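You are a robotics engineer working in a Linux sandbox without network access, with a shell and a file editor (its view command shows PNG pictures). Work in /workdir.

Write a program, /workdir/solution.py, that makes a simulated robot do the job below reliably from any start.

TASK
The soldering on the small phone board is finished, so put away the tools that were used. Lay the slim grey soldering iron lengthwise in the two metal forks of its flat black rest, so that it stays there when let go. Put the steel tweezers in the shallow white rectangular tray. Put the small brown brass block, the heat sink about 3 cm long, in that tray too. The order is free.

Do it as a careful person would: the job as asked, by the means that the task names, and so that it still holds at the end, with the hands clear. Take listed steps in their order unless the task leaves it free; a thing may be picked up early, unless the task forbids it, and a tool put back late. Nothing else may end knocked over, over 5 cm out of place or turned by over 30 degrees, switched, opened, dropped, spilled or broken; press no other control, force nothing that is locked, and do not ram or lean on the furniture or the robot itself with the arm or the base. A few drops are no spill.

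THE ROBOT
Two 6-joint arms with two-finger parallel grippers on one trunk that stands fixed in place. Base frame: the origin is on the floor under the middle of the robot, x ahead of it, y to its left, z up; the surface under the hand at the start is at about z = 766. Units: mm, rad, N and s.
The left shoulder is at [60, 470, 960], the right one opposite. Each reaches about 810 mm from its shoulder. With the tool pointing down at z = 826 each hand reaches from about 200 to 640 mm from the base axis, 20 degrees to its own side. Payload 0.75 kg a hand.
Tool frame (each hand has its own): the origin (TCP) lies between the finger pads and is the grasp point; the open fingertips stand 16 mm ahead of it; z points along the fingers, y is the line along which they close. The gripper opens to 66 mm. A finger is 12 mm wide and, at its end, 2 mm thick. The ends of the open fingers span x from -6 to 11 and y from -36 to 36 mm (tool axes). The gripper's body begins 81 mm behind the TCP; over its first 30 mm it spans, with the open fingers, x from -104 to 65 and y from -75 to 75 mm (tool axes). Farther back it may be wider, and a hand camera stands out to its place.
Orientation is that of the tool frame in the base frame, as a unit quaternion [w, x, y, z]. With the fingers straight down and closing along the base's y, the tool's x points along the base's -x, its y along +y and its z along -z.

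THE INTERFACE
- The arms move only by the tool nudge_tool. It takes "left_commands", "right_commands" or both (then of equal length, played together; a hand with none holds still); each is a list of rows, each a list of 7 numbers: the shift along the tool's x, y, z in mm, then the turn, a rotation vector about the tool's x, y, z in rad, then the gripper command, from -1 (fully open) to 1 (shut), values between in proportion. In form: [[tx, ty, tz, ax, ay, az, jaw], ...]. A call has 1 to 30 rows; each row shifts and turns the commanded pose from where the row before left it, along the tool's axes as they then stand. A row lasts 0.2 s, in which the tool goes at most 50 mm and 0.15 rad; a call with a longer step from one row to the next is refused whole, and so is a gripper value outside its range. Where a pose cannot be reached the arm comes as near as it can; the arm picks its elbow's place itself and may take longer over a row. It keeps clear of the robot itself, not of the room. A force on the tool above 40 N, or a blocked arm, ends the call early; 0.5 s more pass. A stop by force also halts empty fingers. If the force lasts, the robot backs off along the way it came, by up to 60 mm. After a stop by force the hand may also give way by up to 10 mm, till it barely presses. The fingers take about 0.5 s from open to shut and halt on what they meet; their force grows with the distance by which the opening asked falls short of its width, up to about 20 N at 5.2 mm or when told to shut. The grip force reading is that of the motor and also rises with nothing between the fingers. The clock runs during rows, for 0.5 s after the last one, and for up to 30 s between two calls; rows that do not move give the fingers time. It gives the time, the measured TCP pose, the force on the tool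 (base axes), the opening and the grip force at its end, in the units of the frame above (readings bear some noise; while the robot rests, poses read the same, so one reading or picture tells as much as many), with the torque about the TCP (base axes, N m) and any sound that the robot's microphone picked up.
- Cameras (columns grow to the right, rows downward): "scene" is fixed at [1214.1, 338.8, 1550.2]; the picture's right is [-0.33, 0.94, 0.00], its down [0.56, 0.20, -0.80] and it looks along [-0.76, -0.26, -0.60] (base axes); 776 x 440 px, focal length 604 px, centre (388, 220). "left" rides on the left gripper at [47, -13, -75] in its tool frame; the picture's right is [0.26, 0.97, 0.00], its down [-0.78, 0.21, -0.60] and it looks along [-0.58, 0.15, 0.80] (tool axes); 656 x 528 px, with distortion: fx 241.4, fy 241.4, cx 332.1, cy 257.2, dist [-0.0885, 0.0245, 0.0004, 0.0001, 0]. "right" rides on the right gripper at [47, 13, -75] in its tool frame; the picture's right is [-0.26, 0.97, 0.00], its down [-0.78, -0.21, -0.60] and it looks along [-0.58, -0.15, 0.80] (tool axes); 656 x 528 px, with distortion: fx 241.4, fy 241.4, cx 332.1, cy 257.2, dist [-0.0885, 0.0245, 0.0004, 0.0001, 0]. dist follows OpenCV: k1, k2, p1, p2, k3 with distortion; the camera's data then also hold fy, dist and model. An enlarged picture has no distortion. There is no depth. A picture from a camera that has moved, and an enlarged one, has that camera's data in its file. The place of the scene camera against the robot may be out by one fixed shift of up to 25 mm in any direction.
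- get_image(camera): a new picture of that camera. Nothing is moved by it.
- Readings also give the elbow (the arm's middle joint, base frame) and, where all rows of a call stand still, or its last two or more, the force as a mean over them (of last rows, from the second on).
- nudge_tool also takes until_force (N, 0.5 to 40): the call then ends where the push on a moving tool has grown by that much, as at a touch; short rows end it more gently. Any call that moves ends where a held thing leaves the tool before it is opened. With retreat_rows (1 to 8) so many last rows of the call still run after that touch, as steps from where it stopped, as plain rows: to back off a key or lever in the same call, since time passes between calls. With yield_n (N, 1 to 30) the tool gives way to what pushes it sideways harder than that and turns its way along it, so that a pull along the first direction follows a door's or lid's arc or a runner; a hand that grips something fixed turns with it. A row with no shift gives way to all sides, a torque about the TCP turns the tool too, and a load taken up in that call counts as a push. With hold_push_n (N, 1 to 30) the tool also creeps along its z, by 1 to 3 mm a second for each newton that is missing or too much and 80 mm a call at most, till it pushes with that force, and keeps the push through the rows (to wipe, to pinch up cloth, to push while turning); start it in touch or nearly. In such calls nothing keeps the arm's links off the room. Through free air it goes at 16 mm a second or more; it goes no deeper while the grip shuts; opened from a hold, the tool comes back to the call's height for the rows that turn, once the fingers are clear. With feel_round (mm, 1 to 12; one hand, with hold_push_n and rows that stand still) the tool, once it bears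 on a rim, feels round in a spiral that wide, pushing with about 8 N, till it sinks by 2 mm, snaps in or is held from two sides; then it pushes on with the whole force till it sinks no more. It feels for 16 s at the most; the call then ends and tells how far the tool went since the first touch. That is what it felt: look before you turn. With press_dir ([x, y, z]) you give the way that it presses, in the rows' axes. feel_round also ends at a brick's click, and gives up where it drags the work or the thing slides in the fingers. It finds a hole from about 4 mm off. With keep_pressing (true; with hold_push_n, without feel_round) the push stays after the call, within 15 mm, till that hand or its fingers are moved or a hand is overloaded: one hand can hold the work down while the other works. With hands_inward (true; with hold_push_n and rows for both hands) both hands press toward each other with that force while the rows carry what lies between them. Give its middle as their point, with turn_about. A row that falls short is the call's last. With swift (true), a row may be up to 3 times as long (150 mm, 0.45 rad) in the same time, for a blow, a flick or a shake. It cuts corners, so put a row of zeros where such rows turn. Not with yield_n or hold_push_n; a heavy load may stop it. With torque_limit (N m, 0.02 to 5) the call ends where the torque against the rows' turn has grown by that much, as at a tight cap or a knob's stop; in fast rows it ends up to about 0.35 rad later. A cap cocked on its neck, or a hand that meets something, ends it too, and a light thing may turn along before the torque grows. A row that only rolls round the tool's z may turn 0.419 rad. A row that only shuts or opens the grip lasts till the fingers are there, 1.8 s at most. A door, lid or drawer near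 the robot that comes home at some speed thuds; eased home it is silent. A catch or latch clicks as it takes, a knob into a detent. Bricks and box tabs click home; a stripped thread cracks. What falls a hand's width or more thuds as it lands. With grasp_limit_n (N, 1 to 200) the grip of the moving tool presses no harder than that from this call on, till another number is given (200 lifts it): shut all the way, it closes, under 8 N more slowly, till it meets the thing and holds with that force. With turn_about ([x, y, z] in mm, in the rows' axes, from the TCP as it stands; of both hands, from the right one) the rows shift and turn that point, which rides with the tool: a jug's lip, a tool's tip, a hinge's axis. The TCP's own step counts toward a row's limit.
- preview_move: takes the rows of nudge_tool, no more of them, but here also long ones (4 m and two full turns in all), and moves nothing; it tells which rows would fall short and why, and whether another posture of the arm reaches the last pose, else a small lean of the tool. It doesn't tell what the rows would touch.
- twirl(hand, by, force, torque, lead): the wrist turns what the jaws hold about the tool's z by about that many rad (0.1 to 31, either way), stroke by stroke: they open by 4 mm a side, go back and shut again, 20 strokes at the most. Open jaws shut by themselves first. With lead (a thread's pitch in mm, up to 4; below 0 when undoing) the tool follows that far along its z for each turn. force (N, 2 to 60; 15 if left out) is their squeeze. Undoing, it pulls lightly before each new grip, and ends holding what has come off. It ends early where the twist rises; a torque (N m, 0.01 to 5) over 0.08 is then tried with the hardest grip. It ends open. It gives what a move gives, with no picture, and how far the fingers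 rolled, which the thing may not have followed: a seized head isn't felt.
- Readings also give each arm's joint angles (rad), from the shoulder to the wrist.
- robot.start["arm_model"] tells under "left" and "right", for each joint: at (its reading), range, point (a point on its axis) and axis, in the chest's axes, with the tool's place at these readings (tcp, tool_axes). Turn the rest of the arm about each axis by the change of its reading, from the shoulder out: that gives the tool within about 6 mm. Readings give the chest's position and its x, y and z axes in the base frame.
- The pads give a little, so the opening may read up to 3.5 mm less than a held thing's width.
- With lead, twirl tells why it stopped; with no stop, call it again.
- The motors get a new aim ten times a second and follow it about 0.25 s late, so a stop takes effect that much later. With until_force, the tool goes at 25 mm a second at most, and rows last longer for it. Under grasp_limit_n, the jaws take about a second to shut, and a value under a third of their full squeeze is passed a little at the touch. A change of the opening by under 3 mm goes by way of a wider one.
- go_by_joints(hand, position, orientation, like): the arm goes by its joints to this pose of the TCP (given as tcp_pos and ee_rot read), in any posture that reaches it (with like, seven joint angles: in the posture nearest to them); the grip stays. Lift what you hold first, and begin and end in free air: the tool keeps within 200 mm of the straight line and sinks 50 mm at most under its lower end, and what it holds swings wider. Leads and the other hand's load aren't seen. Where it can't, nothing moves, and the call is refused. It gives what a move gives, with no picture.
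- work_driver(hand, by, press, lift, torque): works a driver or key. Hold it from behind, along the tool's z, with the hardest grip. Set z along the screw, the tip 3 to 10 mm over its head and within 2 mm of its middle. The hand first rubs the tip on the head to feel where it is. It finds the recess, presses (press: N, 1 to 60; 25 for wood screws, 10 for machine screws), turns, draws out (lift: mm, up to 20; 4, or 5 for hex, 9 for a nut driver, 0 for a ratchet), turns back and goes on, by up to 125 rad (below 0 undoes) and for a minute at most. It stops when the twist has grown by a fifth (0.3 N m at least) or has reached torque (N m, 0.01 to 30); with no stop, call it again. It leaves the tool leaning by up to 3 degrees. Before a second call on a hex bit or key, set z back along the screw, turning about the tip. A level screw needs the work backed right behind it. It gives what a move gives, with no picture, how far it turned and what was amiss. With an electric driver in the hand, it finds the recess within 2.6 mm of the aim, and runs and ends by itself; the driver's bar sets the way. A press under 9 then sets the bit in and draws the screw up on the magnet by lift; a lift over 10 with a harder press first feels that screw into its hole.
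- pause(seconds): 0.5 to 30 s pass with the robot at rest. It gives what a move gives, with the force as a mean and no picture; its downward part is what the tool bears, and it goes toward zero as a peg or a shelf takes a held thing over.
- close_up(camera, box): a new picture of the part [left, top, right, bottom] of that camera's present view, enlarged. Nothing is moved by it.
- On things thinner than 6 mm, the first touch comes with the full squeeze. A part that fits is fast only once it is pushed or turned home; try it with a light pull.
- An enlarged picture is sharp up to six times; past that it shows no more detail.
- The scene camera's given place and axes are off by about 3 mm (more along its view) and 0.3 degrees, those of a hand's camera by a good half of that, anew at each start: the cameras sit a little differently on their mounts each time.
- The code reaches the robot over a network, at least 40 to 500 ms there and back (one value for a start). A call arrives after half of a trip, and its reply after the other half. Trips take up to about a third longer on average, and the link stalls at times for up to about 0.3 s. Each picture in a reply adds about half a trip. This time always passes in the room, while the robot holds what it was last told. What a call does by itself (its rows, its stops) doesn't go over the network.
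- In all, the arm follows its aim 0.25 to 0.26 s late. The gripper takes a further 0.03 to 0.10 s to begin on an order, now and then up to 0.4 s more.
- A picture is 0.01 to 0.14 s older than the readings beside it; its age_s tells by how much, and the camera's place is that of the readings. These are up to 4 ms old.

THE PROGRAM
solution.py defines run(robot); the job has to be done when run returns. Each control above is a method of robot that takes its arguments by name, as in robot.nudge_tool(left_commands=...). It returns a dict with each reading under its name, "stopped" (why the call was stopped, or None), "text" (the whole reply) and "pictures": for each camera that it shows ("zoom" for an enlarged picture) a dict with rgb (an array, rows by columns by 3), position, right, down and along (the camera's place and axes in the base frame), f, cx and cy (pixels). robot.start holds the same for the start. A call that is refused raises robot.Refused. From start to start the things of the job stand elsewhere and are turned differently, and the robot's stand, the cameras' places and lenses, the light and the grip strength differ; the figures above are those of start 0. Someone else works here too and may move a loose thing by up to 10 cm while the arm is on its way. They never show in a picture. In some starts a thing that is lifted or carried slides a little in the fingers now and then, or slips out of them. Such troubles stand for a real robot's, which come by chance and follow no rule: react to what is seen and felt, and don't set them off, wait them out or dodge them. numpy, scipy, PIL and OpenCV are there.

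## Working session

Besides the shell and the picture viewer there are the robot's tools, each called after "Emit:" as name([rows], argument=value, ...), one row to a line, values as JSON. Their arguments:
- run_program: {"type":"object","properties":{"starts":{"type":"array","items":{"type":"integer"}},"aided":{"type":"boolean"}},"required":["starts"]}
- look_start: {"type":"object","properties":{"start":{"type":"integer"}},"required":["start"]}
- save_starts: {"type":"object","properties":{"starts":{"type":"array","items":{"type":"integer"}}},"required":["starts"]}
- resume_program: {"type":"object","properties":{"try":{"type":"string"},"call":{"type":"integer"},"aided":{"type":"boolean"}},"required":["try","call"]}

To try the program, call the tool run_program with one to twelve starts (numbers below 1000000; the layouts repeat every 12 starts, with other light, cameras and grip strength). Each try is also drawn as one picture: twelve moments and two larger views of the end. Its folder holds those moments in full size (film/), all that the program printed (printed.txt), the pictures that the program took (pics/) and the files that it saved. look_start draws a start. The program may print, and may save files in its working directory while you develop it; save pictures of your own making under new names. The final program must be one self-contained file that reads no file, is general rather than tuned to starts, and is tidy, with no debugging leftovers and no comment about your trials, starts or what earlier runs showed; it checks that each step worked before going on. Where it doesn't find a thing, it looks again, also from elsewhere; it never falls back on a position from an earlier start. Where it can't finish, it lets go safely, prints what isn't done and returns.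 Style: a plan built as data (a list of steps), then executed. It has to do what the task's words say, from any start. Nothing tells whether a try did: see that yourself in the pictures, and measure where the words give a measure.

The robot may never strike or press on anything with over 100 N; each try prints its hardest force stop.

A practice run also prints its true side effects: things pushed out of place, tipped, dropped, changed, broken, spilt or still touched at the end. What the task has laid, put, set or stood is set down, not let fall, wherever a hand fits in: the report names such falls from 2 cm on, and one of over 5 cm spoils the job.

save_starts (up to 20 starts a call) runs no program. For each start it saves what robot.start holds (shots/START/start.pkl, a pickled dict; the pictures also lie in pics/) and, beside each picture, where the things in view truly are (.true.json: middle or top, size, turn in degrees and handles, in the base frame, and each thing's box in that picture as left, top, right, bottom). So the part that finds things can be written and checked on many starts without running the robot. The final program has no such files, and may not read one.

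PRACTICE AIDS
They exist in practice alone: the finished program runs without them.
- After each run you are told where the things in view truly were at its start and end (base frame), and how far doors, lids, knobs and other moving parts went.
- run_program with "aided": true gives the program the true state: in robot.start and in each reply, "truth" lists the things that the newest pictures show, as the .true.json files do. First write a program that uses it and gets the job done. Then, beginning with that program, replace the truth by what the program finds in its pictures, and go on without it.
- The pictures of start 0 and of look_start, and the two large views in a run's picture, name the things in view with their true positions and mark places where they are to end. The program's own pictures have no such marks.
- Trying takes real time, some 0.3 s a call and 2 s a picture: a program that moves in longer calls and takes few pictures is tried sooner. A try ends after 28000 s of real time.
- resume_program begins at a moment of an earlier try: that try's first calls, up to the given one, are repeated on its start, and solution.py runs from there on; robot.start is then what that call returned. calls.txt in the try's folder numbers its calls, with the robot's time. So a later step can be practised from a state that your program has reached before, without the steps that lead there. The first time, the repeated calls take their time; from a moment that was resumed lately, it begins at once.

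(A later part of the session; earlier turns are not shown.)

```bash
cd /workdir && wc -l src/* && cat src/10_head.py src/20_view.py src/30_shapes.py
```

```text
   98 src/10_head.py
  231 src/20_view.py
  196 src/30_shapes.py
  136 src/40_find.py
  194 src/50_arm.py
  101 src/55_plan.py
  403 src/60_work.py
 1359 total
"""Put away the soldering tools: the iron into its rest, the tweezers and the heat sink into the tray.

The arms' readings are too rough for this, so all is measured in a bench frame: close-ups of the
scene camera give a map of the bench, each hand picture is located against that map, and wire
models of the things are fitted to the pictures' edges. Units are mm and rad.
"""
from collections import Counter, namedtuple
from contextlib import suppress
from functools import cached_property
from itertools import product

import cv2
import numpy as np
from scipy import sparse
from scipy.spatial import KDTree

MAT = 769.5                          # height of the work mat in the bench frame
AREA = (230, 790, -330, 400)         # the part of the bench that the arms can serve: x0, x1, y0, y1
EX, EY, UP = np.eye(3)
DEG = np.pi / 180


class Setback(Exception):
    """A step did not work; the job that it belongs to may be begun again."""


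class Moved(Setback):
    """A thing is not where it was last seen."""


# ---------------------------------------------------------------- geometry

def norm(v):
    return np.linalg.norm(v, axis=-1)


def unit(v):
    v = np.asarray(v, float)
    return v / np.maximum(norm(v), 1e-9)[..., None]


def turn(vector):
    """The rotation matrix of a rotation vector."""
    return cv2.Rodrigues(np.array(vector, float))[0]


def turn_vector(matrix):
    return cv2.Rodrigues(np.array(matrix, float))[0].ravel()


def wrap(angle):
    return (angle + np.pi) % (2 * np.pi) - np.pi


def bearing(v):
    return np.arctan2(v[1], v[0])


def lattice(*values):
    return np.array(list(product(*values)), float)


class Pose(namedtuple("Pose", "p R")):
    """A frame: its origin p, and its axes as the columns of R."""

    def __call__(self, points):
        return np.asarray(points, float) @ self.R.T + self.p

    def __matmul__(self, other):
        return Pose(self(other.p), self.R @ other.R)

    def __sub__(self, other):
        """The shift and the turn that take the other frame to this one."""
        return np.r_[self.p - other.p, turn_vector(self.R @ other.R.T)]

    def inverse(self):
        return Pose(-self.R.T @ self.p, self.R.T)

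    def moved(self, step):
        return Pose(self.p + step[:3], turn(step[3:6]) @ self.R)

    def swung(self, point, vector):
        rotation = turn(vector)
        return Pose(point + rotation @ (self.p - point), rotation @ self.R)

    def raised(self, height):
        return Pose(self.p + height * UP, self.R)


def level(x, y, z, yaw=0.0):
    return Pose(np.array([x, y, z], float), turn(yaw * UP))


def bench_grid(step, z):
    x, y = np.meshgrid(np.arange(AREA[0], AREA[1], step), np.arange(AREA[2], AREA[3], step), indexing="ij")
    return np.stack([x, y, np.full(x.shape, z)], -1)


# ---------------------------------------------------------------- pictures

class View:
    """A picture with its camera's model and pose."""

    def __init__(self, picture):
        self.develop(picture)
        u, _, v = np.linalg.svd(np.array([picture["right"], picture["down"], picture["along"]], float).T)
        self.pose = Pose(np.array(picture["position"], float), u @ v)
        pixels = self.rgb[::4, ::4].reshape(-1, 3)
        self.white = pixels[pixels.min(1) >= np.percentile(pixels.min(1), 96)].mean(0) + 1

    def develop(self, picture):
        self.rgb = np.ascontiguousarray(picture["rgb"], np.uint8)
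        self.focal = np.array([picture["f"], picture.get("fy", picture["f"])], float)
        self.centre = np.array([picture["cx"], picture["cy"]], float) - 0.5
        self.dist = np.array(picture.get("dist", np.zeros(5)), float)
        self.clear = np.zeros(self.rgb.shape[:2], np.uint8)
        self.clear[3:-3, 3:-3] = 1

    def project(self, points):
        d = (points - self.pose.p) @ self.pose.R
        depth = np.maximum(d[..., 2], 1e-3)
        x, y = np.clip(d[..., 0] / depth, -9, 9), np.clip(d[..., 1] / depth, -9, 9)
        if self.dist.any():
            k1, k2, p1, p2, k3 = self.dist
            r = np.minimum(x * x + y * y, 9)
            x, y = x * k + 2 * p1 * x * y + p2 * (r + 2 * x * x), y * k + p1 * (r + 2 * y * y) + 2 * p2 * x * y
        return np.stack([x, y], -1) * self.focal + self.centre

    def sample(self, image, points):
        """The image's values at a rows-by-columns array of points, and which of them can be seen."""
        at = self.project(points).astype(np.float32)
        return (cv2.remap(image, at, None, cv2.INTER_LINEAR, borderMode=cv2.BORDER_REPLICATE),
                cv2.remap(self.clear, at, None, cv2.INTER_NEAREST) > 0)

    def sees(self, points):
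        return self.sample(self.clear, points[None])[1][0]

    def hide(self, points):
        """Leave out the part of the picture that these points enclose."""
        cv2.fillConvexPoly(self.clear, cv2.convexHull(self.project(points).round().astype(np.int32)), 0)

    def pixel(self, points):
        """About how large a pixel is at these points."""
        return norm(points - self.pose.p) / self.focal[0]

    @cached_property
    def slopes(self):
        tones = cv2.GaussianBlur(np.log(self.rgb.astype(np.float32) + 25), (0, 0), 0.6)
        return [cv2.Sobel(tones, -1, *order, scale=1 / 8) for order in ((1, 0), (0, 1))]

    def probe(self, points, directions, reach):
        """Look across each edge: how strong the edges within reach are, how far off, and which way that is."""
        across = np.cross(directions, unit(points - self.pose.p))
        usable = norm(across) > 0.3
        across = unit(across)
        reach = np.maximum(reach, 0.8 * self.pixel(points))
        offsets = np.linspace(-3, 3, 25)
        line = points[:, None] + across[:, None] * (reach[:, None] * offsets)[..., None]
        (dx, seen), (dy, _) = (self.sample(slope, line) for slope in self.slopes)
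        tx, ty = unit(self.project(points + 0.5 * directions) - self.project(points)).T[:, :, None, None]
        strength = np.maximum(norm(dx * ty - dy * tx) - 1.5 * norm(dx * tx + dy * ty), 0)
        crest = strength / (cv2.dilate(strength, np.ones((1, 9))) + 1e-6)
        answer = strength ** 2 / (strength ** 2 + 0.03 ** 2) * crest ** 6 * np.exp(-offsets ** 2 / 2) * seen
        offset = (answer ** 2 @ offsets) / ((answer ** 2).sum(1) + 1e-9) * reach
        return answer.max(1), offset, across, usable & seen[:, len(offsets) // 2]


class CloseUp(View):
    """An enlarged part of a view, whose pose and white it shares."""

    pose = property(lambda self: self.whole.pose)

    def __init__(self, picture, whole):
        self.develop(picture)
        self.whole, self.white = whole, whole.white


def overhead(views, step, z):
    """The views of one camera as a white-balanced picture of the plane at height z, and its valid part."""
    grid = bench_grid(step, z)
    picture, valid = np.zeros(grid.shape, np.float32), np.zeros(grid.shape[:2], bool)
    for view in views:
        blur = 0.4 * step * view.focal[0] / norm(view.pose.p - grid.mean((0, 1)))
        part, seen = view.sample(cv2.GaussianBlur(view.rgb, (0, 0), blur), grid)
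        picture[seen] = part[seen] / view.white
        valid |= seen
    return picture, valid


def grey(picture):
    return np.log(picture.astype(np.float32) @ np.float32([0.2, 0.45, 0.35]) + 0.1)


Sighting = namedtuple("Sighting", "view marks rays spreads")


class Bench:
    """A map of landmarks: patches of the scene camera's view, whose heights the hand cameras settle."""

    STEP, HALF = 0.5, 14

    def __init__(self, tiles):
        picture, valid = overhead(tiles, self.STEP, MAT)
        self.blurred = [cv2.GaussianBlur(grey(picture), (0, 0), blur) for blur in (0.7, 1.4, 2.4)]
        inner = cv2.erode(valid.astype(np.uint8), np.ones((41, 41)), borderValue=0)
        corner = cv2.cornerMinEigenVal(self.blurred[1], 17) * inner
        self.cells = np.argwhere((corner == cv2.dilate(corner, np.ones((15, 15)))) & (corner > 8e-6))
        self.marks = bench_grid(self.STEP, MAT)[tuple(self.cells.T)]
        red, green, blue = cv2.split(cv2.GaussianBlur(picture, (0, 0), 2))
        teal = cv2.blur(np.float32((green > 1.1 * red) & (blue > 0.95 * red)), (29, 29))[tuple(self.cells.T)]
        self.relief = np.where(teal > 0.9, 0.2, 60.0)       # the variance of a landmark's height above the mat
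        self.unsure = self.relief + 0.5
        self.scene = tiles[0].whole
        self.middle = self.marks.mean(0)

    def match(self, view, reach):
        """Find the landmarks within reach of where the view's pose puts them."""
        span = int(reach / self.STEP)
        side = np.arange(-self.HALF - span, self.HALF + span + 1) * self.STEP
        window = np.stack(np.broadcast_arrays(side[:, None], side, 0), -1)
        image = cv2.GaussianBlur(grey(view.rgb / view.white), (0, 0), 0.6)
        steep = unit(view.pose.p - self.marks)[:, 2]
        found = []
        for k in np.flatnonzero(view.sees(self.marks) & (steep > 0.42)):
            pixel = view.pixel(self.marks[k])
            i, j = self.cells[k] - self.HALF
            patch = self.blurred[np.searchsorted([0.6, 1.2], pixel)][i:, j:][:2 * self.HALF + 1, :2 * self.HALF + 1]
            fit = cv2.matchTemplate(view.sample(image, self.marks[k] + window)[0], patch, cv2.TM_CCOEFF_NORMED)
            a, b = np.unravel_index(fit.argmax(), fit.shape)
            if fit[a, b] < 0.78 or min(a, b) == 0 or max(a, b) == 2 * span:
                continue
            c = fit[a - 1:a + 2, b - 1:b + 2].astype(float)
            skew = (c[2, 0] + c[0, 2] - c[0, 0] - c[2, 2]) / 4
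            bend = np.array([[2 * c[1, 1] - c[0, 1] - c[2, 1], skew], [skew, 2 * c[1, 1] - c[1, 0] - c[1, 2]]])
            if np.linalg.det(bend) <= 1e-7:
                continue
            slack = np.linalg.inv(bend)
            peak = np.clip(slack @ [c[2, 1] - c[0, 1], c[1, 2] - c[1, 0]] / 2, -1, 1)
            spot = self.marks[k] + np.r_[peak + (a - span, b - span), 0] * self.STEP
            spread = 0.01 * (1.03 - c[1, 1]) * slack + (0.25 * pixel / steep[k]) ** 2 * np.eye(2)
            found.append((k, unit(view.pose.inverse()(spot)), spread))
        return Sighting(view, *map(np.array, zip(*found))) if len(found) >= 12 else None

    def locate(self, view, doubt):
        """Correct the view's pose, which may be out by doubt. Gives the pose's covariance, or None."""
        guess = view.pose
        for reach in (doubt, 7, 4) if doubt > 7 else (7, 4):
            seen = self.match(view, reach)
            if seen and reach > 7:
                core = cv2.solvePnPRansac(
                    self.marks[seen.marks], seen.rays[:, :2] / seen.rays[:, 2:], np.eye(3), None,
                    iterationsCount=5000, reprojectionError=0.014, confidence=0.9999, flags=cv2.SOLVEPNP_AP3P)[3]
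                if core is not None and len(core) >= 10:
                    self.adjust([Sighting(view, *(part[core[:, 0]] for part in seen[1:]))], (50, 20, 10, 6))
            if seen:
                covariance, agreeing = self.adjust([seen], (8, 6, 4, 3, 3, 2, 2, 2, 2))
            change = view.pose - guess
            if not seen or norm(change[:3]) > 10 + 1.5 * doubt or norm(change[3:]) > 0.05 + 0.005 * doubt:
                view.pose = guess
                return None
        if agreeing < max(14, 0.6 * len(seen.marks), 0.08 * view.sees(self.marks).sum()):
            view.pose = guess
            return None
        return covariance

    def settle(self, views):
        """Refine the map and the poses of these located views together."""
        for reach in (12, 5):
            sightings = [seen for seen in (self.match(view, reach) for view in views) if seen]
            self.adjust(sightings, (8, 6, 4, 3, 2, 2, 2, 2), remap=True)

    def adjust(self, sightings, tolerances, remap=False):
        """Robust bundle adjustment of the views' poses, the landmarks' heights and the scene camera's tilt."""
        count = len(self.marks)
        size = count + 2 + 6 * len(sightings)
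        for tolerance in tolerances:
            sight = self.marks - self.scene.pose.p
            slide = sight / sight[:, 2:]
            swing = np.stack([np.cross(axis, self.marks - self.middle) for axis in (EX, EY)], -1)
            swing = (swing - slide[:, :, None] * swing[:, 2:])[:, :2]
            blocks, errors = [], []
            for i, (view, k, rays, spread) in enumerate(sightings):
                ray = rays @ view.pose.R.T
                ray /= ray[:, 2:]
                arm = ray * (self.marks[k, 2:] - view.pose.p[2])
                motion = np.stack([np.broadcast_to(a, arm.shape) for a in np.eye(3)]
                                  + [np.cross(a, arm) for a in np.eye(3)], -1)
                slope = np.concatenate([(ray - slide[k])[:, :2, None], -swing[k],
                                        (motion - ray[:, :, None] * motion[:, 2:])[:, :2]], -1)
                if not remap:
                    spread = spread + self.unsure[k, None, None] * slope[:, :, :1] * slope[:, None, :, 0]
                weights = np.linalg.inv(np.linalg.cholesky(spread))
                error = (weights @ (self.marks[k] - view.pose.p - arm)[:, :2, None])[..., 0]
                trust = 1 / np.sqrt(1 + (norm(error) / tolerance) ** 2)
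                columns = np.c_[k, np.tile(count + np.r_[0:2, 2 + 6 * i:8 + 6 * i], (len(k), 1))].repeat(2, 0)
                values = (weights @ slope * trust[:, None, None]).ravel()
                blocks.append(sparse.csr_matrix((values, columns.ravel(), np.arange(2 * len(k) + 1) * 9),
                                                (2 * len(k), size)))
                errors.append((error * trust[:, None]).ravel())
            system = sparse.vstack(blocks).tocsc()[:, 0 if remap else -6:]
            normal, pull = (system.T @ system).toarray(), system.T @ np.concatenate(errors)
            if remap:
                height = self.marks[:, 2] - MAT
                flatness = 3 / (self.relief + height ** 2)
                normal[np.diag_indices(count + 2)] += np.r_[flatness, 1e5, 1e5]
                pull[:count] -= flatness * height
            step = np.linalg.solve(normal + 1e-6 * np.eye(len(pull)), pull)
            for seen, change in zip(sightings, step[-6 * len(sightings):].reshape(-1, 6)):
                seen.view.pose = seen.view.pose.moved(change)
            if remap:
                self.unsure = 4 / np.diag(normal)[:count]
                tilt = np.r_[step[count:count + 2], 0]
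                self.scene.pose = self.scene.pose.swung(self.middle, tilt)
                sight = sight @ turn(tilt).T
                drop = self.marks[:, 2] + step[:count] - self.scene.pose.p[2]
                self.marks = self.scene.pose.p + sight * (drop / sight[:, 2])[:, None]
        return 9 * np.linalg.inv(normal[-6:, -6:]), int((norm(error) < 3).sum())

    def rescale(self, factor):
        """Scale the map about its middle. Gives the function that does the same to a pose."""
        def scaled(pose):
            return Pose(self.middle + (pose.p - self.middle) * factor, pose.R)

        self.marks = self.middle + (self.marks - self.middle) * factor
        self.scene.pose = scaled(self.scene.pose)
        return scaled


# ---------------------------------------------------------------- shapes
# A shape is a function of the eye's place that gives points on its visible edges, and their directions.
# Each thing's x runs along its length, toward the tips of the iron and of the tweezers.

def along(segments, spacing=2.0):
    points, directions = [], []
    for a, b in np.asarray(segments, float):
        count = max(2, round(norm(b - a) / spacing))
        points.append(a + (b - a) * (np.arange(count)[:, None] + 0.5) / count)
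        directions.append(np.tile(unit(b - a), (count, 1)))
    return np.vstack(points), np.vstack(directions)


def hidden(points, eye, boxes):
    """Which points lie behind one of the boxes, each given by its lowest and its highest corner."""
    ray = eye - points + 1e-9
    covered = np.zeros(len(points), bool)
    for low, high in np.asarray(boxes, float):
        a, b = (low + 0.05 - points) / ray, (high - 0.05 - points) / ray
        covered |= np.maximum(np.minimum(a, b).max(1), 0) < np.maximum(a, b).min(1)
    return covered


def box_edges(box):
    corners = lattice(*zip(*box))
    return [(a, b) for a in corners for b in corners if (a != b).sum() == 1 and (a <= b).all()]


def solid(boxes, segments, spacing=2.0):
    points, directions = along(segments, spacing)

    def shape(eye):
        shown = ~hidden(points, eye, boxes)
        return points[shown], directions[shown]

    return shape


def ring(corners):
    return np.stack([corners, np.roll(corners, -1, 0)], 1)


BLOCK_SIDES, BLOCK_HALF = ring([(-11.6, 9.4, 0), (-11.5, -9.3, 0), (11.4, -7.5, 0), (13.0, 7.4, 0)]), 4.5


def block_shape(eye):
    facing = np.cross(BLOCK_SIDES[:, 1] - BLOCK_SIDES[:, 0], eye - BLOCK_SIDES[:, 0])[:, 2] < 0
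    top = np.copysign(BLOCK_HALF, eye[2]) * UP
    posts = BLOCK_SIDES[facing != np.roll(facing, 1), :1] * 0.96 + [top, -top]
    return along(np.vstack([BLOCK_SIDES + top, BLOCK_SIDES[facing] - top, posts]), 1.5)


TRAY_INSIDE, TRAY_FLOOR, TRAY_RIM = np.array([58.0, 38.0]), 2.0, 12.0
TRAY_BOXES = [((-60, -40, 0), (60, 40, 2)), ((-60, -40, 0), (-58, 40, 12)), ((58, -40, 0), (60, 40, 12)),
              ((-60, -40, 0), (60, -38, 12)), ((-60, 38, 0), (60, 40, 12))]
tray_shape = solid(TRAY_BOXES, [*box_edges(((-60, -40, 0), (60, 40, 12))),
                                *ring([(58, 38, 12), (-58, 38, 12), (-58, -38, 12), (58, -38, 12)])])

FORK_SEATS, FORK_GAP, PRONG = np.array([(-56.0, 0, 16.5), (27.0, 0, 20.5)]), 11.5, 16.0
REST_BOXES = [((-85, -34.7, -6), (85, 34.7, 0))] + [
    ((x - 3, y0, z0), (x + 3, y1, z1)) for x, _, z in FORK_SEATS
    for y0, y1, z0, z1 in ((-20, 20, 0, z), (-20, -FORK_GAP, z, z + PRONG), (FORK_GAP, 20, z, z + PRONG))]
rest_shape = solid(REST_BOXES, [edge for box in REST_BOXES for edge in box_edges(box)])

IRON_PROFILE = np.array([(-97, 3), (-63, 5.4), (-58, 6.3), (3.5, 6.8), (12, 7.3), (30, 6.8), (41, 8.2), (46, 8.2),
                         (50, 2.6), (78, 2.6), (95, 0.3)])
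IRON_RINGS = lattice((-63.0, 3.5, 50.0, 78.0), np.linspace(-1, 1, 11))


def iron_radius(x):
    return np.interp(x, *IRON_PROFILE.T)


def iron_shape(eye):
    distance, facing = norm(eye[1:]), bearing(eye[1:])

    def surface(x, angle):
        return np.stack([x, iron_radius(x) * np.cos(facing + angle), iron_radius(x) * np.sin(facing + angle)], -1)

    x = np.tile(np.r_[-94:46:2.0, 52:92:2.0], 2)
    rim = np.arccos(np.minimum(iron_radius(x) / distance, 1)) * np.repeat([1, -1], len(x) // 2)
    joint, angle = IRON_RINGS.T
    points = np.vstack([surface(x, rim), surface(joint, angle)])
    return points, unit(np.vstack([surface(x + 0.5, rim), surface(joint, angle + 0.05)]) - points)


TWEEZERS_PROFILE = np.array([(-60, 4), (-42, 4.6), (-20, 5), (0, 5), (20, 4.2), (40, 2.5), (60, 0.6)])
LEAF, SPREAD = 1.4, 0.095


def tweezers_leaves(spread):
    """The outer top edges of the two leaves, which stand on edge."""
    x, z = TWEEZERS_PROFILE.T
    return [np.c_[x, side * (LEAF + spread * np.maximum(x - x[1], 0)), z] for side in (1, -1)]


def tweezers_shape(eye, spread=SPREAD):
    near, far = tweezers_leaves(spread)
    lines = [near, far]
    if abs(eye[1]) > 0.3 * abs(eye[2]):
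        lines.append(near * (1, 1, -1))
    if spread and abs(eye[1]) < 3 * abs(eye[2]):
        lines += [near[2:] - LEAF * EY, far[2:] + LEAF * EY]
    sides = along([pair for line in lines for pair in zip(line, line[1:])])
    ends = along([(near[0], far[0]), (near[-1], near[-1] - LEAF * EY), (far[-1], far[-1] + LEAF * EY)], 0.3)
    return [np.vstack(part) * np.copysign(1, [1, eye[1], eye[2]]) for part in zip(sides, ends)]


def shut_tweezers_shape(eye):
    return tweezers_shape(eye, 0)


# The gripper, in the tool frame.
WIDE = 66.0
PAD = np.array([3.6, 0.0, 12.5])
TIP_CORNERS = np.array([(-1.25, 0, 16), (8.5, 0, 16)])
BODY = [lattice((-30, 30), (-76, 76), (-135, -70)), lattice((-104, 0), (-35, 35), (-150, -81)),
        lattice((0, 66), (-35, 35), (-150, -72)), lattice((-45, 45), (-45, 45), (-260, -120))]


def fingers_shape(opening):
    """The outline of the fingertips as their own hand's camera sees it."""
    lines = np.array([TIP_CORNERS, ((-1.25, 0, 16), (-4.85, 0, -4)), ((8.5, 1.2, 16), (14.5, 3.8, -4))])
    lines = lines + opening / 2 * EY
    return solid([], np.vstack([lines, lines * (1, -1, 1)]), 1.0)


def finger_parts(opening, own_camera):
    """Convex point sets that hold what the gripper hides from its own camera, or from another."""
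    tip = lattice((-2.5, 9.5), (-0.7, 2), (17,))
    knee = lattice((-13, 26), (-0.7, 10), (-36,))
    root = np.vstack([lattice((-16, 32), (-1, 14), (-34, -52)),
                      lattice((-200 if own_camera else -30, 28), (-3, 30), (-72,))])
    parts = [(np.vstack(part) + opening / 2 * EY) * (1, side, 1)
             for side in (1, -1) for part in ((tip, knee), (knee, root))]
    return parts if own_camera else parts + BODY


# ---------------------------------------------------------------- kinds of things

def tone(rgb):
    """Log brightness, redness and blueness of white-balanced colours."""
    logs = np.log(rgb + 0.03)
    return np.stack([logs.mean(-1), logs[..., 0] - logs[..., 1], logs[..., 2] - logs[..., 1]], -1)


class Paint(namedtuple("Paint", "tone tolerance")):
    def likeness(self, tones):
        return 1 / (1 + norm((tones - self.tone) / self.tolerance) ** 4)


SLATE = Paint((-0.7, -0.08, 0.17), (0.45, 0.1, 0.1))
BLACK = Paint((-1.2, -0.02, 0.02), (0.4, 0.09, 0.11))
BRASS = Paint((-0.95, 0.05, -0.35), (0.45, 0.15, 0.18))
WHITE = Paint((-0.1, -0.02, -0.02), (0.3, 0.1, 0.1))
STEEL = Paint((-0.6, 0.0, -0.12), (0.8, 0.2, 0.3))

# A place to grip a thing, in its frame; the fingertips go down by depth past the point.
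Hold = namedtuple("Hold", "point across width depth cost")


class Kind:
    """What is known of a thing beforehand.

    paints: its colours, each with points that show it.  stances: the ways in which it may lie on level ground.
    boxes: what it hides other things behind.  holds: where to grip it.  gripped: its shape in the fingers.
    """

    def __init__(self, name, shape, paints, stances, boxes=(), holds=(), gripped=None, rolls=False):
        self.name, self.shape, self.paints, self.stances = name, shape, paints, stances
        self.boxes, self.holds, self.gripped, self.rolls = boxes, holds, gripped or shape, rolls
        self.points = np.vstack([shape(eye)[0] for eye in lattice((0,), (-900, 1, 900), (-900, 1, 900))
                                 if norm(eye) > 9])
        self.radius = norm(self.points).max()


def on_side(height, axis, pitch=0.0):
    return Pose(height * UP, turn(pitch * EY) @ turn(np.pi / 2 * axis))


TRAY = Kind("tray", tray_shape, [(WHITE, lattice(range(-45, 46, 15), (-24, 0, 24), (2,)))],
            [level(0, 0, -2)], TRAY_BOXES)
REST = Kind("iron rest", rest_shape, [(BLACK, lattice((-76, -35, -15, 5, 58, 76), (-26, 0, 26), (0,)))],
            [level(0, 0, 14)], REST_BOXES)
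IRON = Kind("soldering iron", iron_shape,
            [(SLATE, lattice(range(-56, 0, 6), (0,), (0,))), (BLACK, lattice(range(10, 45, 6), (0,), (0,)))],
            [level(0, 0, 7)], rolls=True,
            holds=[Hold((x, 0, 0), EY, 13.2, 5.0, abs(x) / 40) for x in (-47, -14, -4, 20)])
TWEEZERS = Kind("tweezers", tweezers_shape, [(STEEL, lattice(range(-58, -35, 3), (0,), (3,)))],
                [level(0, 0, 5), on_side(5.4, EX, -SPREAD)], gripped=shut_tweezers_shape,
                holds=[Hold((x, 0, 0), across, 11.0, 3.0, abs(x) / 15) for x in (-10, 0, 9) for across in (EY, UP)])
BLOCK = Kind("heat sink", block_shape, [(BRASS, lattice((-8, -3, 3, 8), (-4, 0, 4), (4,)))],
             [level(0, 0, BLOCK_HALF), on_side(8.5, EX)],
             holds=[Hold((0, 0, 0), across, width, 3.0, 0.0) for across, width in ((EY, 17.5), (EX, 24.5), (UP, 9.0))])
```

```bash
cd /workdir && cat src/40_find.py src/50_arm.py
```

```text
# ---------------------------------------------------------------- finding things in pictures

Fit = namedtuple("Fit", "pose support scale")


def fit(shape, pose, views, freedom, reach=3.0, axes=None, screens=(), stretch=1e-6):
    """Fit a shape to the views' edges; the support, from 0 to 1, is how much of it they show.

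    freedom: how far it is expected to stray along and about the axes, which are its own unless given.
    screens: things, as kind and pose, that may hide it.  stretch: how far its scale may stray.
    """
    def outline(view):
        points, directions = shape(pose.inverse()(view.pose.p))
        shown = view.sees(pose(points))
        for kind, place in screens:
            shown &= ~hidden(place.inverse()(pose(points) + UP), place.inverse()(view.pose.p), kind.boxes[1:])
        return view, points[shown], directions[shown]

    first, scale, support = pose, 1.0, 0.0
    frame = np.eye(7)
    frame[:3, :3] = frame[3:6, 3:6] = pose.R if axes is None else axes
    stiffness = frame / np.r_[freedom, stretch] ** 2 @ frame.T
    for turn_number, width in enumerate(np.r_[np.geomspace(reach, 0.5, 12), 0.5, 0.5]):
        if turn_number % 7 == 0:
            outlines = sorted((found for found in map(outline, views) if len(found[1]) > 8),
                              key=lambda found: found[0].pixel(pose.p) / len(found[1]))[:6]
        normal, pull = stiffness, stiffness @ np.r_[first - pose, 1 - scale]
        answers = [np.zeros(10)]
        for view, points, directions in outlines:
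            points = pose(points * scale)
            answer, offset, across, usable = view.probe(points, directions @ pose.R.T, width)
            arm = points - pose.p
            slope = np.c_[across, np.cross(arm, across), (arm * across).sum(1)]
            weight = answer * usable / (width ** 2 + view.pixel(points) ** 2) / 3
            normal, pull = normal + slope.T * weight @ slope, pull + slope.T @ (weight * offset)
            answers.append(answer[usable])
        step = np.linalg.solve(normal, pull)
        pose, scale, support = pose.moved(step), scale + step[6], np.concatenate(answers).mean()
    return Fit(pose, support, scale)


def best(fits):
    return max(fits, key=lambda found: found.support)


def colouring(kind, pose, views):
    """How well, from 0 to 1, the views show the thing's colours at this pose."""
    shares = []
    for paint, points in kind.paints:
        samples = [(view.sample(view.rgb, pose(points)[None]), view.white) for view in views]
        likeness = np.concatenate([paint.likeness(tone(rgb[seen] / white)) for (rgb, seen), white in samples])
        shares.append(likeness.sum() / (len(likeness) + 1))
    return np.mean(shares)


class TopView:
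    """What one camera shows of the bench, laid out from above: its colours, and its edges by direction."""

    HEIGHT, CELL, DIRECTIONS, MARGIN = MAT + 9, 2, 12, 56

    def __init__(self, views):
        picture, valid = overhead(views, 1.0, self.HEIGHT)
        valid = cv2.erode(valid.astype(np.uint8), np.ones((5, 5)))
        self.eye, self.tones = views[0].pose.p, tone(picture[::self.CELL, ::self.CELL])
        dx, dy = (cv2.Sobel(np.log(picture + 0.12), -1, *order, scale=1 / 8) for order in ((0, 1), (1, 0)))
        self.edges = []
        for angle in np.arange(self.DIRECTIONS) * np.pi / self.DIRECTIONS:
            c, s = float(np.cos(angle)), float(np.sin(angle))
            strength = np.maximum(norm(dx * s - dy * c) - 1.5 * norm(dx * c + dy * s), 0) * valid
            edge = cv2.dilate(strength ** 2 / (strength ** 2 + 0.04 ** 2), np.ones((3, 3)))
            edge -= 0.7 * cv2.blur(edge, (21, 21))
            self.edges.append(np.pad(edge[::self.CELL, ::self.CELL], self.MARGIN))

    def candidates(self, kind, stance, count):
        """The likeliest poses of a thing, each with its score."""
        rows, columns = self.tones.shape[:2]

        def mean(layers, points):
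            cells = (points[:, :2] / self.CELL).round().astype(int) + self.MARGIN
            return sum(layer[i:i + rows, j:j + columns] for layer, (i, j) in zip(layers, cells)) / len(cells)

        points, directions = kind.shape(stance.inverse()(1e4 * UP))
        some = slice(None, None, 1 + len(points) // 90)
        colours = [(np.pad(paint.likeness(self.tones).astype(np.float32), self.MARGIN), spots)
                   for paint, spots in kind.paints]
        top, yaws = np.zeros((rows, columns), np.float32), np.zeros((rows, columns))
        for yaw in np.arange(0, 2 * np.pi, 2.5 / kind.radius):
            rotation = turn(yaw * UP) @ stance.R
            bins = (bearing(rotation @ directions[some].T) * self.DIRECTIONS / np.pi).round().astype(int)
            outline = mean([self.edges[k % self.DIRECTIONS] for k in bins], points[some] @ rotation.T)
            colour = sum(mean([layer] * len(spots), spots @ rotation.T) for layer, spots in colours) / len(colours)
            score = (outline + 0.1) * (colour + 0.3)
            yaws[score > top], top = yaw, np.maximum(top, score)
        peaks = np.argwhere(top >= np.maximum(cv2.dilate(top, np.ones((9, 9))), 0.03))
        peaks = sorted(map(tuple, peaks), key=lambda cell: -top[cell])[:count]
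        rise = (MAT + stance(points)[:, 2].mean() - self.HEIGHT) / (self.eye[2] - self.HEIGHT)
        spots = [np.multiply(cell, self.CELL) + AREA[::2] for cell in peaks]
        return [(top[cell], level(*(spot + rise * (self.eye[:2] - spot)), MAT, yaws[cell]) @ stance)
                for cell, spot in zip(peaks, spots)]


def refit(kind, pose, views, screens=(), reach=4.0):
    freedom = (9, 9, 6, 1e-3 if kind.rolls else 0.08, 0.1, 0.15)
    return fit(kind.shape, pose, views, freedom, reach, screens=screens)


def polish(kind, found, views, screens=()):
    """Try the poses that a fit is easily mistaken for: end for end, shifted along its length, and tipped."""
    for steps in ([level(x * kind.radius, 0, 0, np.pi) for x in (-0.3, 0, 0.3)],
                  [level(x * kind.radius, 0, 0) for x in (-0.12, -0.05, 0.05, 0.12)],
                  [Pose(0 * UP, turn(tilt * EY)) for tilt in (-0.08, 0, 0.08)]):
        found = best([found] + [refit(kind, found.pose @ step, views, screens, 3.0) for step in steps])
    return found


def detect(kind, tops, views, screens=()):
    """Search the whole bench for a thing. Gives its pose, or None."""
    def worth(found):
        return found.support * min(1.0, 0.4 + colouring(kind, found.pose, views))

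    for stance in kind.stances:
        options = [(score, pose, top.eye) for top in tops for score, pose in top.candidates(kind, stance, 4)]
        options = sorted(options, key=lambda option: -option[0])[:10]
        fits = []
        for rise, (_, pose, eye) in product((0, 9, -7, 20), options):
            ray = eye - pose.p
            fits.append(refit(kind, Pose(pose.p + ray * rise / ray[2], pose.R), views, screens))
            if len(fits) >= 4 and max(map(worth, fits[-4:])) > 0.63:
                break
        found = fits and polish(kind, max(fits, key=worth), views, screens)
        LOG("detect", kind.name, [round(float(o[0]), 2) for o in options], [round(worth(f), 2) for f in fits][:10], found and (worth(found), found.pose))  #DEV
        if found and worth(found) > 0.42:
            return found.pose
    return None


# ---------------------------------------------------------------- the arms

def pointing(yaw, lean=0.0, roll=0.0):
    """Tool axes with the fingers down and the camera looking toward yaw; lean swings the fingers that way."""
    return turn(yaw * UP) @ turn(roll * EX) @ turn(-lean * EY) @ np.diag([-1.0, 1, -1])


Fix = namedtuple("Fix", "read camera covariance")


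class Arm:
    """One arm, moved to poses of the bench frame in spite of its soft joints and its rough readings."""

    # How far the command must lead each joint to turn it backward, and forward, against friction and weight.
    LEADS = np.array([(-3, -28, -2, -4, -13, -4), (3, 15, 14, 4, -2, 4)]) / 1000
    # Expected errors of the readings: of the six joints, and the shift and the turn of the bench frame.
    DOUBTS = np.r_[np.array([0.7, 0.7, 0.9, 2.2, 2.2, 2.6]) * DEG, 18, 18, 5, 0.01, 0.01, 0.01]

    def __init__(self, robot, name):
        self.robot, self.name, self.side = robot, name, 1 if name == "left" else -1
        model = robot.start["arm_model"][name]
        joints = np.vstack([np.array(model["point"])[[1, 3, 5]], model["tcp"]]) + robot.start["chest position"]
        self.shoulder, self.links = joints[0], norm(np.diff(joints, axis=0))
        self.note(robot.start)
        self.command, self.jaw = self.read, -1.0
        self.mount = self.read.inverse() @ View(robot.start["pictures"][name]).pose
        self.leads, self.fixes, self.offset = self.LEADS.copy(), [], np.zeros(6)
        self.load, self.grip = None, None           # the kind of thing held, and its pose in the tool frame
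        self.gap = 0.0                              # the opening with which it was gripped

    def note(self, reply):
        w, *v = reply[self.name + "_ee_rot"]
        self.read = Pose(np.array(reply[self.name + "_tcp_pos"], float), turn(unit(v) * 2 * np.arctan2(norm(v), w)))
        self.opening = reply[self.name + "_opening"]

    def calibrate(self, views):
        """Find how the camera sits to the fingertips, from its views of them, which are posed in the tool frame."""
        fingers = best(fit(fingers_shape(self.opening), level(x, y, 0), views, (2, 2, 2, 0.002, 0.002, 0.002), 2.0)
                       for x, y in lattice((-2, 0, 2), (-2, 0, 2)))
        LOG("mount", self.name, fingers.pose.p, fingers.support)  #DEV
        self.mount = fingers.pose.inverse() @ self.mount

    def wrist(self, tool):
        return tool.p - self.links[2] * tool.R[:, 2]

    def joints(self, tool):
        """The joints' angles, axes and points for a tool pose, with the elbow up."""
        upper, lower, _ = self.links
        wrist, fingers = self.wrist(tool), tool.R[:, 2]
        span = norm(wrist - self.shoulder)
        ahead, side, _ = turn(bearing(wrist - self.shoulder) * UP).T
        rise = np.arccos(np.clip((upper ** 2 + span ** 2 - lower ** 2) / (2 * upper * span), -1, 1))
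        elbow = self.shoulder + turn(-rise * side) @ (wrist - self.shoulder) * upper / span
        forearm = unit(wrist - elbow)
        hinge = unit(np.cross(forearm, fingers))
        axes = np.array([UP, side, side, forearm, hinge, fingers])
        before = np.array([EX, UP, elbow - self.shoulder, side, forearm, hinge])
        after = np.array([ahead, elbow - self.shoulder, forearm, hinge, fingers, tool.R[:, 1]])
        angles = np.arctan2((np.cross(before, after) * axes).sum(1), (before * after).sum(1))
        return angles, axes, np.array([self.shoulder, self.shoulder, elbow, wrist, wrist, wrist])

    def strain(self, tool):
        """How awkward a pose, as it would be read, is for the arm: 0 when easy, infinite when out of the question."""
        angles = self.joints(tool)[0]
        span = norm(self.wrist(tool) - self.shoulder)
        if span > 592 or angles[1] > 1.39 or not 0.15 < angles[4] < 2.1 or abs(angles[5]) > 2.85:
            return np.inf
        return (max(0, span - 515) / 25) ** 2 + (max(0, 0.6 - angles[4]) / 0.2) ** 2 + (angles[5] / 2.4) ** 4

    def error(self, read):
        """What must be added to a read pose to get the true one, as the located pictures, the near ones most, tell."""
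        def basis(pose):
            _, axes, points = self.joints(pose)
            axes, points = np.vstack([axes, np.eye(3)]), np.vstack([points, np.tile([450, 0, MAT], (3, 1))])
            turns = np.hstack([np.cross(axes, pose.p - points), axes]).T
            return np.hstack([turns[:, :6], np.eye(6, 3), turns[:, 6:]])

        normal, pull = np.diag(self.DOUBTS ** -2), np.zeros(12)
        for fix in self.fixes:
            tool = fix.camera @ self.mount.inverse()
            lever = np.eye(6)
            lever[:3, 3:] = np.cross(np.eye(3), tool.p - fix.camera.p).T
            away = norm((read - fix.read) * np.repeat([1, 100], 3))
            unmodelled = np.diag(np.repeat([0.15, 0.001], 3) * (1 + away / 25)) ** 2
            slope = basis(fix.read)
            weighted = slope.T @ np.linalg.inv(lever @ fix.covariance @ lever.T + unmodelled)
            normal, pull = normal + weighted @ slope, pull + weighted @ (tool - fix.read)
        return basis(read) @ np.linalg.solve(normal, pull)

    @property
    def tool(self):
        return self.read.moved(self.error(self.read))

    def reading(self, tool):
        """What the arm will read when the tool is at this pose."""
        return tool.moved(-self.error(tool.moved(-self.error(tool))))

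    def led(self, pose, leads):
        """The command whose joints lead those of the pose by so much."""
        _, axes, points = self.joints(pose)
        for point, vector in zip(points[::-1], (axes * leads[:, None])[::-1]):
            pose = pose.swung(point, vector)
        return pose

    def send(self, commands, jaws=None):
        """Play the commanded poses, a row each. Gives whether they ran to their end."""
        rows, before = [], (self.command, self.jaw)
        for k, pose in enumerate(commands):
            step = self.command.inverse() @ pose
            self.command, self.jaw = pose, self.jaw if jaws is None else jaws[k]
            rows.append([float(value) for value in (*step.p, *turn_vector(step.R), self.jaw)])
            if len(rows) == 30 or k == len(commands) - 1:
                try:
                    reply = self.robot.nudge_tool(**{self.name + "_commands": rows})
                except self.robot.Refused as refusal:
                    self.command, self.jaw = before
                    raise Setback(str(refusal)) from refusal
                before = self.command, self.jaw
                self.note(reply)
                if reply["stopped"] or "out of reach" in reply["text"]:
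                    LOG("STOP", reply["stopped"], reply["text"][reply["text"].find("chest axes"):])  #DEV
                    self.command = self.read
                    return False
                rows = []
        return True

    def path(self, aim, pace):
        """Poses from here to the aim, in a straight line, turning the way that the wrist can."""
        start = self.read

        def heading(pose):
            outward = bearing(pose.p - self.shoulder)
            return outward + wrap(bearing(pose.R[:, 1]) - np.pi / 2 - outward)

        spin = (heading(aim) - heading(start)) * UP
        tilt = turn_vector(turn(-spin) @ aim.R @ start.R.T)
        length = max(norm(aim.p - start.p), 280 * (norm(spin) + norm(tilt)))
        shares = (1 - np.cos(np.linspace(0, np.pi, 3 + int(np.pi / 2 * length / pace)))) / 2
        return [Pose(start.p + s * (aim.p - start.p), turn(s * spin) @ turn(s * tilt) @ start.R) for s in shares]

    def stroke(self, aim, pace):
        """Go to a read pose once, each joint led by its friction, and learn from where the joints come to rest."""
        path = self.path(aim, pace)
        angles = np.array([self.joints(pose)[0] for pose in path])
        steps = np.diff(angles, axis=0)
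        ways = np.sign(steps) * (abs(steps).sum(0) > [0.0005, 0.0006, 0.001, 0.002, 0.002, 0.003])
        middle, half = self.leads.mean(0), np.diff(self.leads, axis=0)[0] / 2
        commands = [self.led(pose, middle + half * way) for pose, way in zip(path, [ways[0] * 0.8, *ways])]
        if not self.send(commands + [commands[-1], self.led(aim, middle)]):
            return False
        short = angles[-1] - self.joints(self.read)[0]
        self.leads = np.clip(self.leads + 0.8 * short * (ways[-1] == [[-1], [1]]),
                             self.LEADS - 0.016, self.LEADS + 0.016)
        LOG("  stroke", self.name, len(commands), ways[-1].astype(int), (short * 1000).round(1), "miss", (aim - self.read)[:3], quiet=1)  #DEV
        return True

    def move(self, tool, pace=28.0, within=6.0, strokes=5):
        """Bring the tool to a pose of the bench frame. pace: the longest step, in mm a row."""
        aim, stops = self.reading(tool), 0
        if norm(self.wrist(aim) - self.shoulder) > self.links[:2].sum() - 6:
            raise Setback(f"the {self.name} arm does not reach")
        for _ in range(strokes):
            stops += not self.stroke(aim, pace)
            if self.load and self.opening < self.gap / 2:
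                self.load = None
                raise Setback("it slipped out of the fingers")
            miss = norm((aim - self.read) * np.repeat([1, 60], 3))
            if miss < within or stops > 2:
                break
        if miss > within + 12:
            raise Setback(f"the {self.name} arm was held up")

    def open(self, opening, rows=1):
        jaws = np.linspace(1 - 2 * self.opening / WIDE, 1 - 2 * opening / WIDE, rows + 1).clip(-1, 1)
        self.send([self.command] * (rows + 2), [*jaws[1:], jaws[-1], jaws[-1]])

    def travel(self, goal):
        """Take the empty hand to a pose, over all that stands on the mat."""
        tool = self.tool
        if tool.p[2] < MAT + 85:
            self.move(tool.raised(MAT + 95 - tool.p[2]), 20)
        self.move(goal.raised(max(0, MAT + 95 - goal.p[2])), 38)

    def park(self):
        """Draw the empty hand back from the bench. A hand beside the mat goes straight up first."""
        tool, home = self.tool, Pose(np.array([250.0, 230 * self.side, 1060]), pointing(0))
        if norm(tool.p - home.p) > 30:
            if abs(tool.p[1]) > 150 and not self.fixes and tool.p[2] < home.p[2]:
                self.move(tool.raised(home.p[2] - tool.p[2]))
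            self.travel(home)
        if self.opening < WIDE - 1:
            self.open(WIDE)
```

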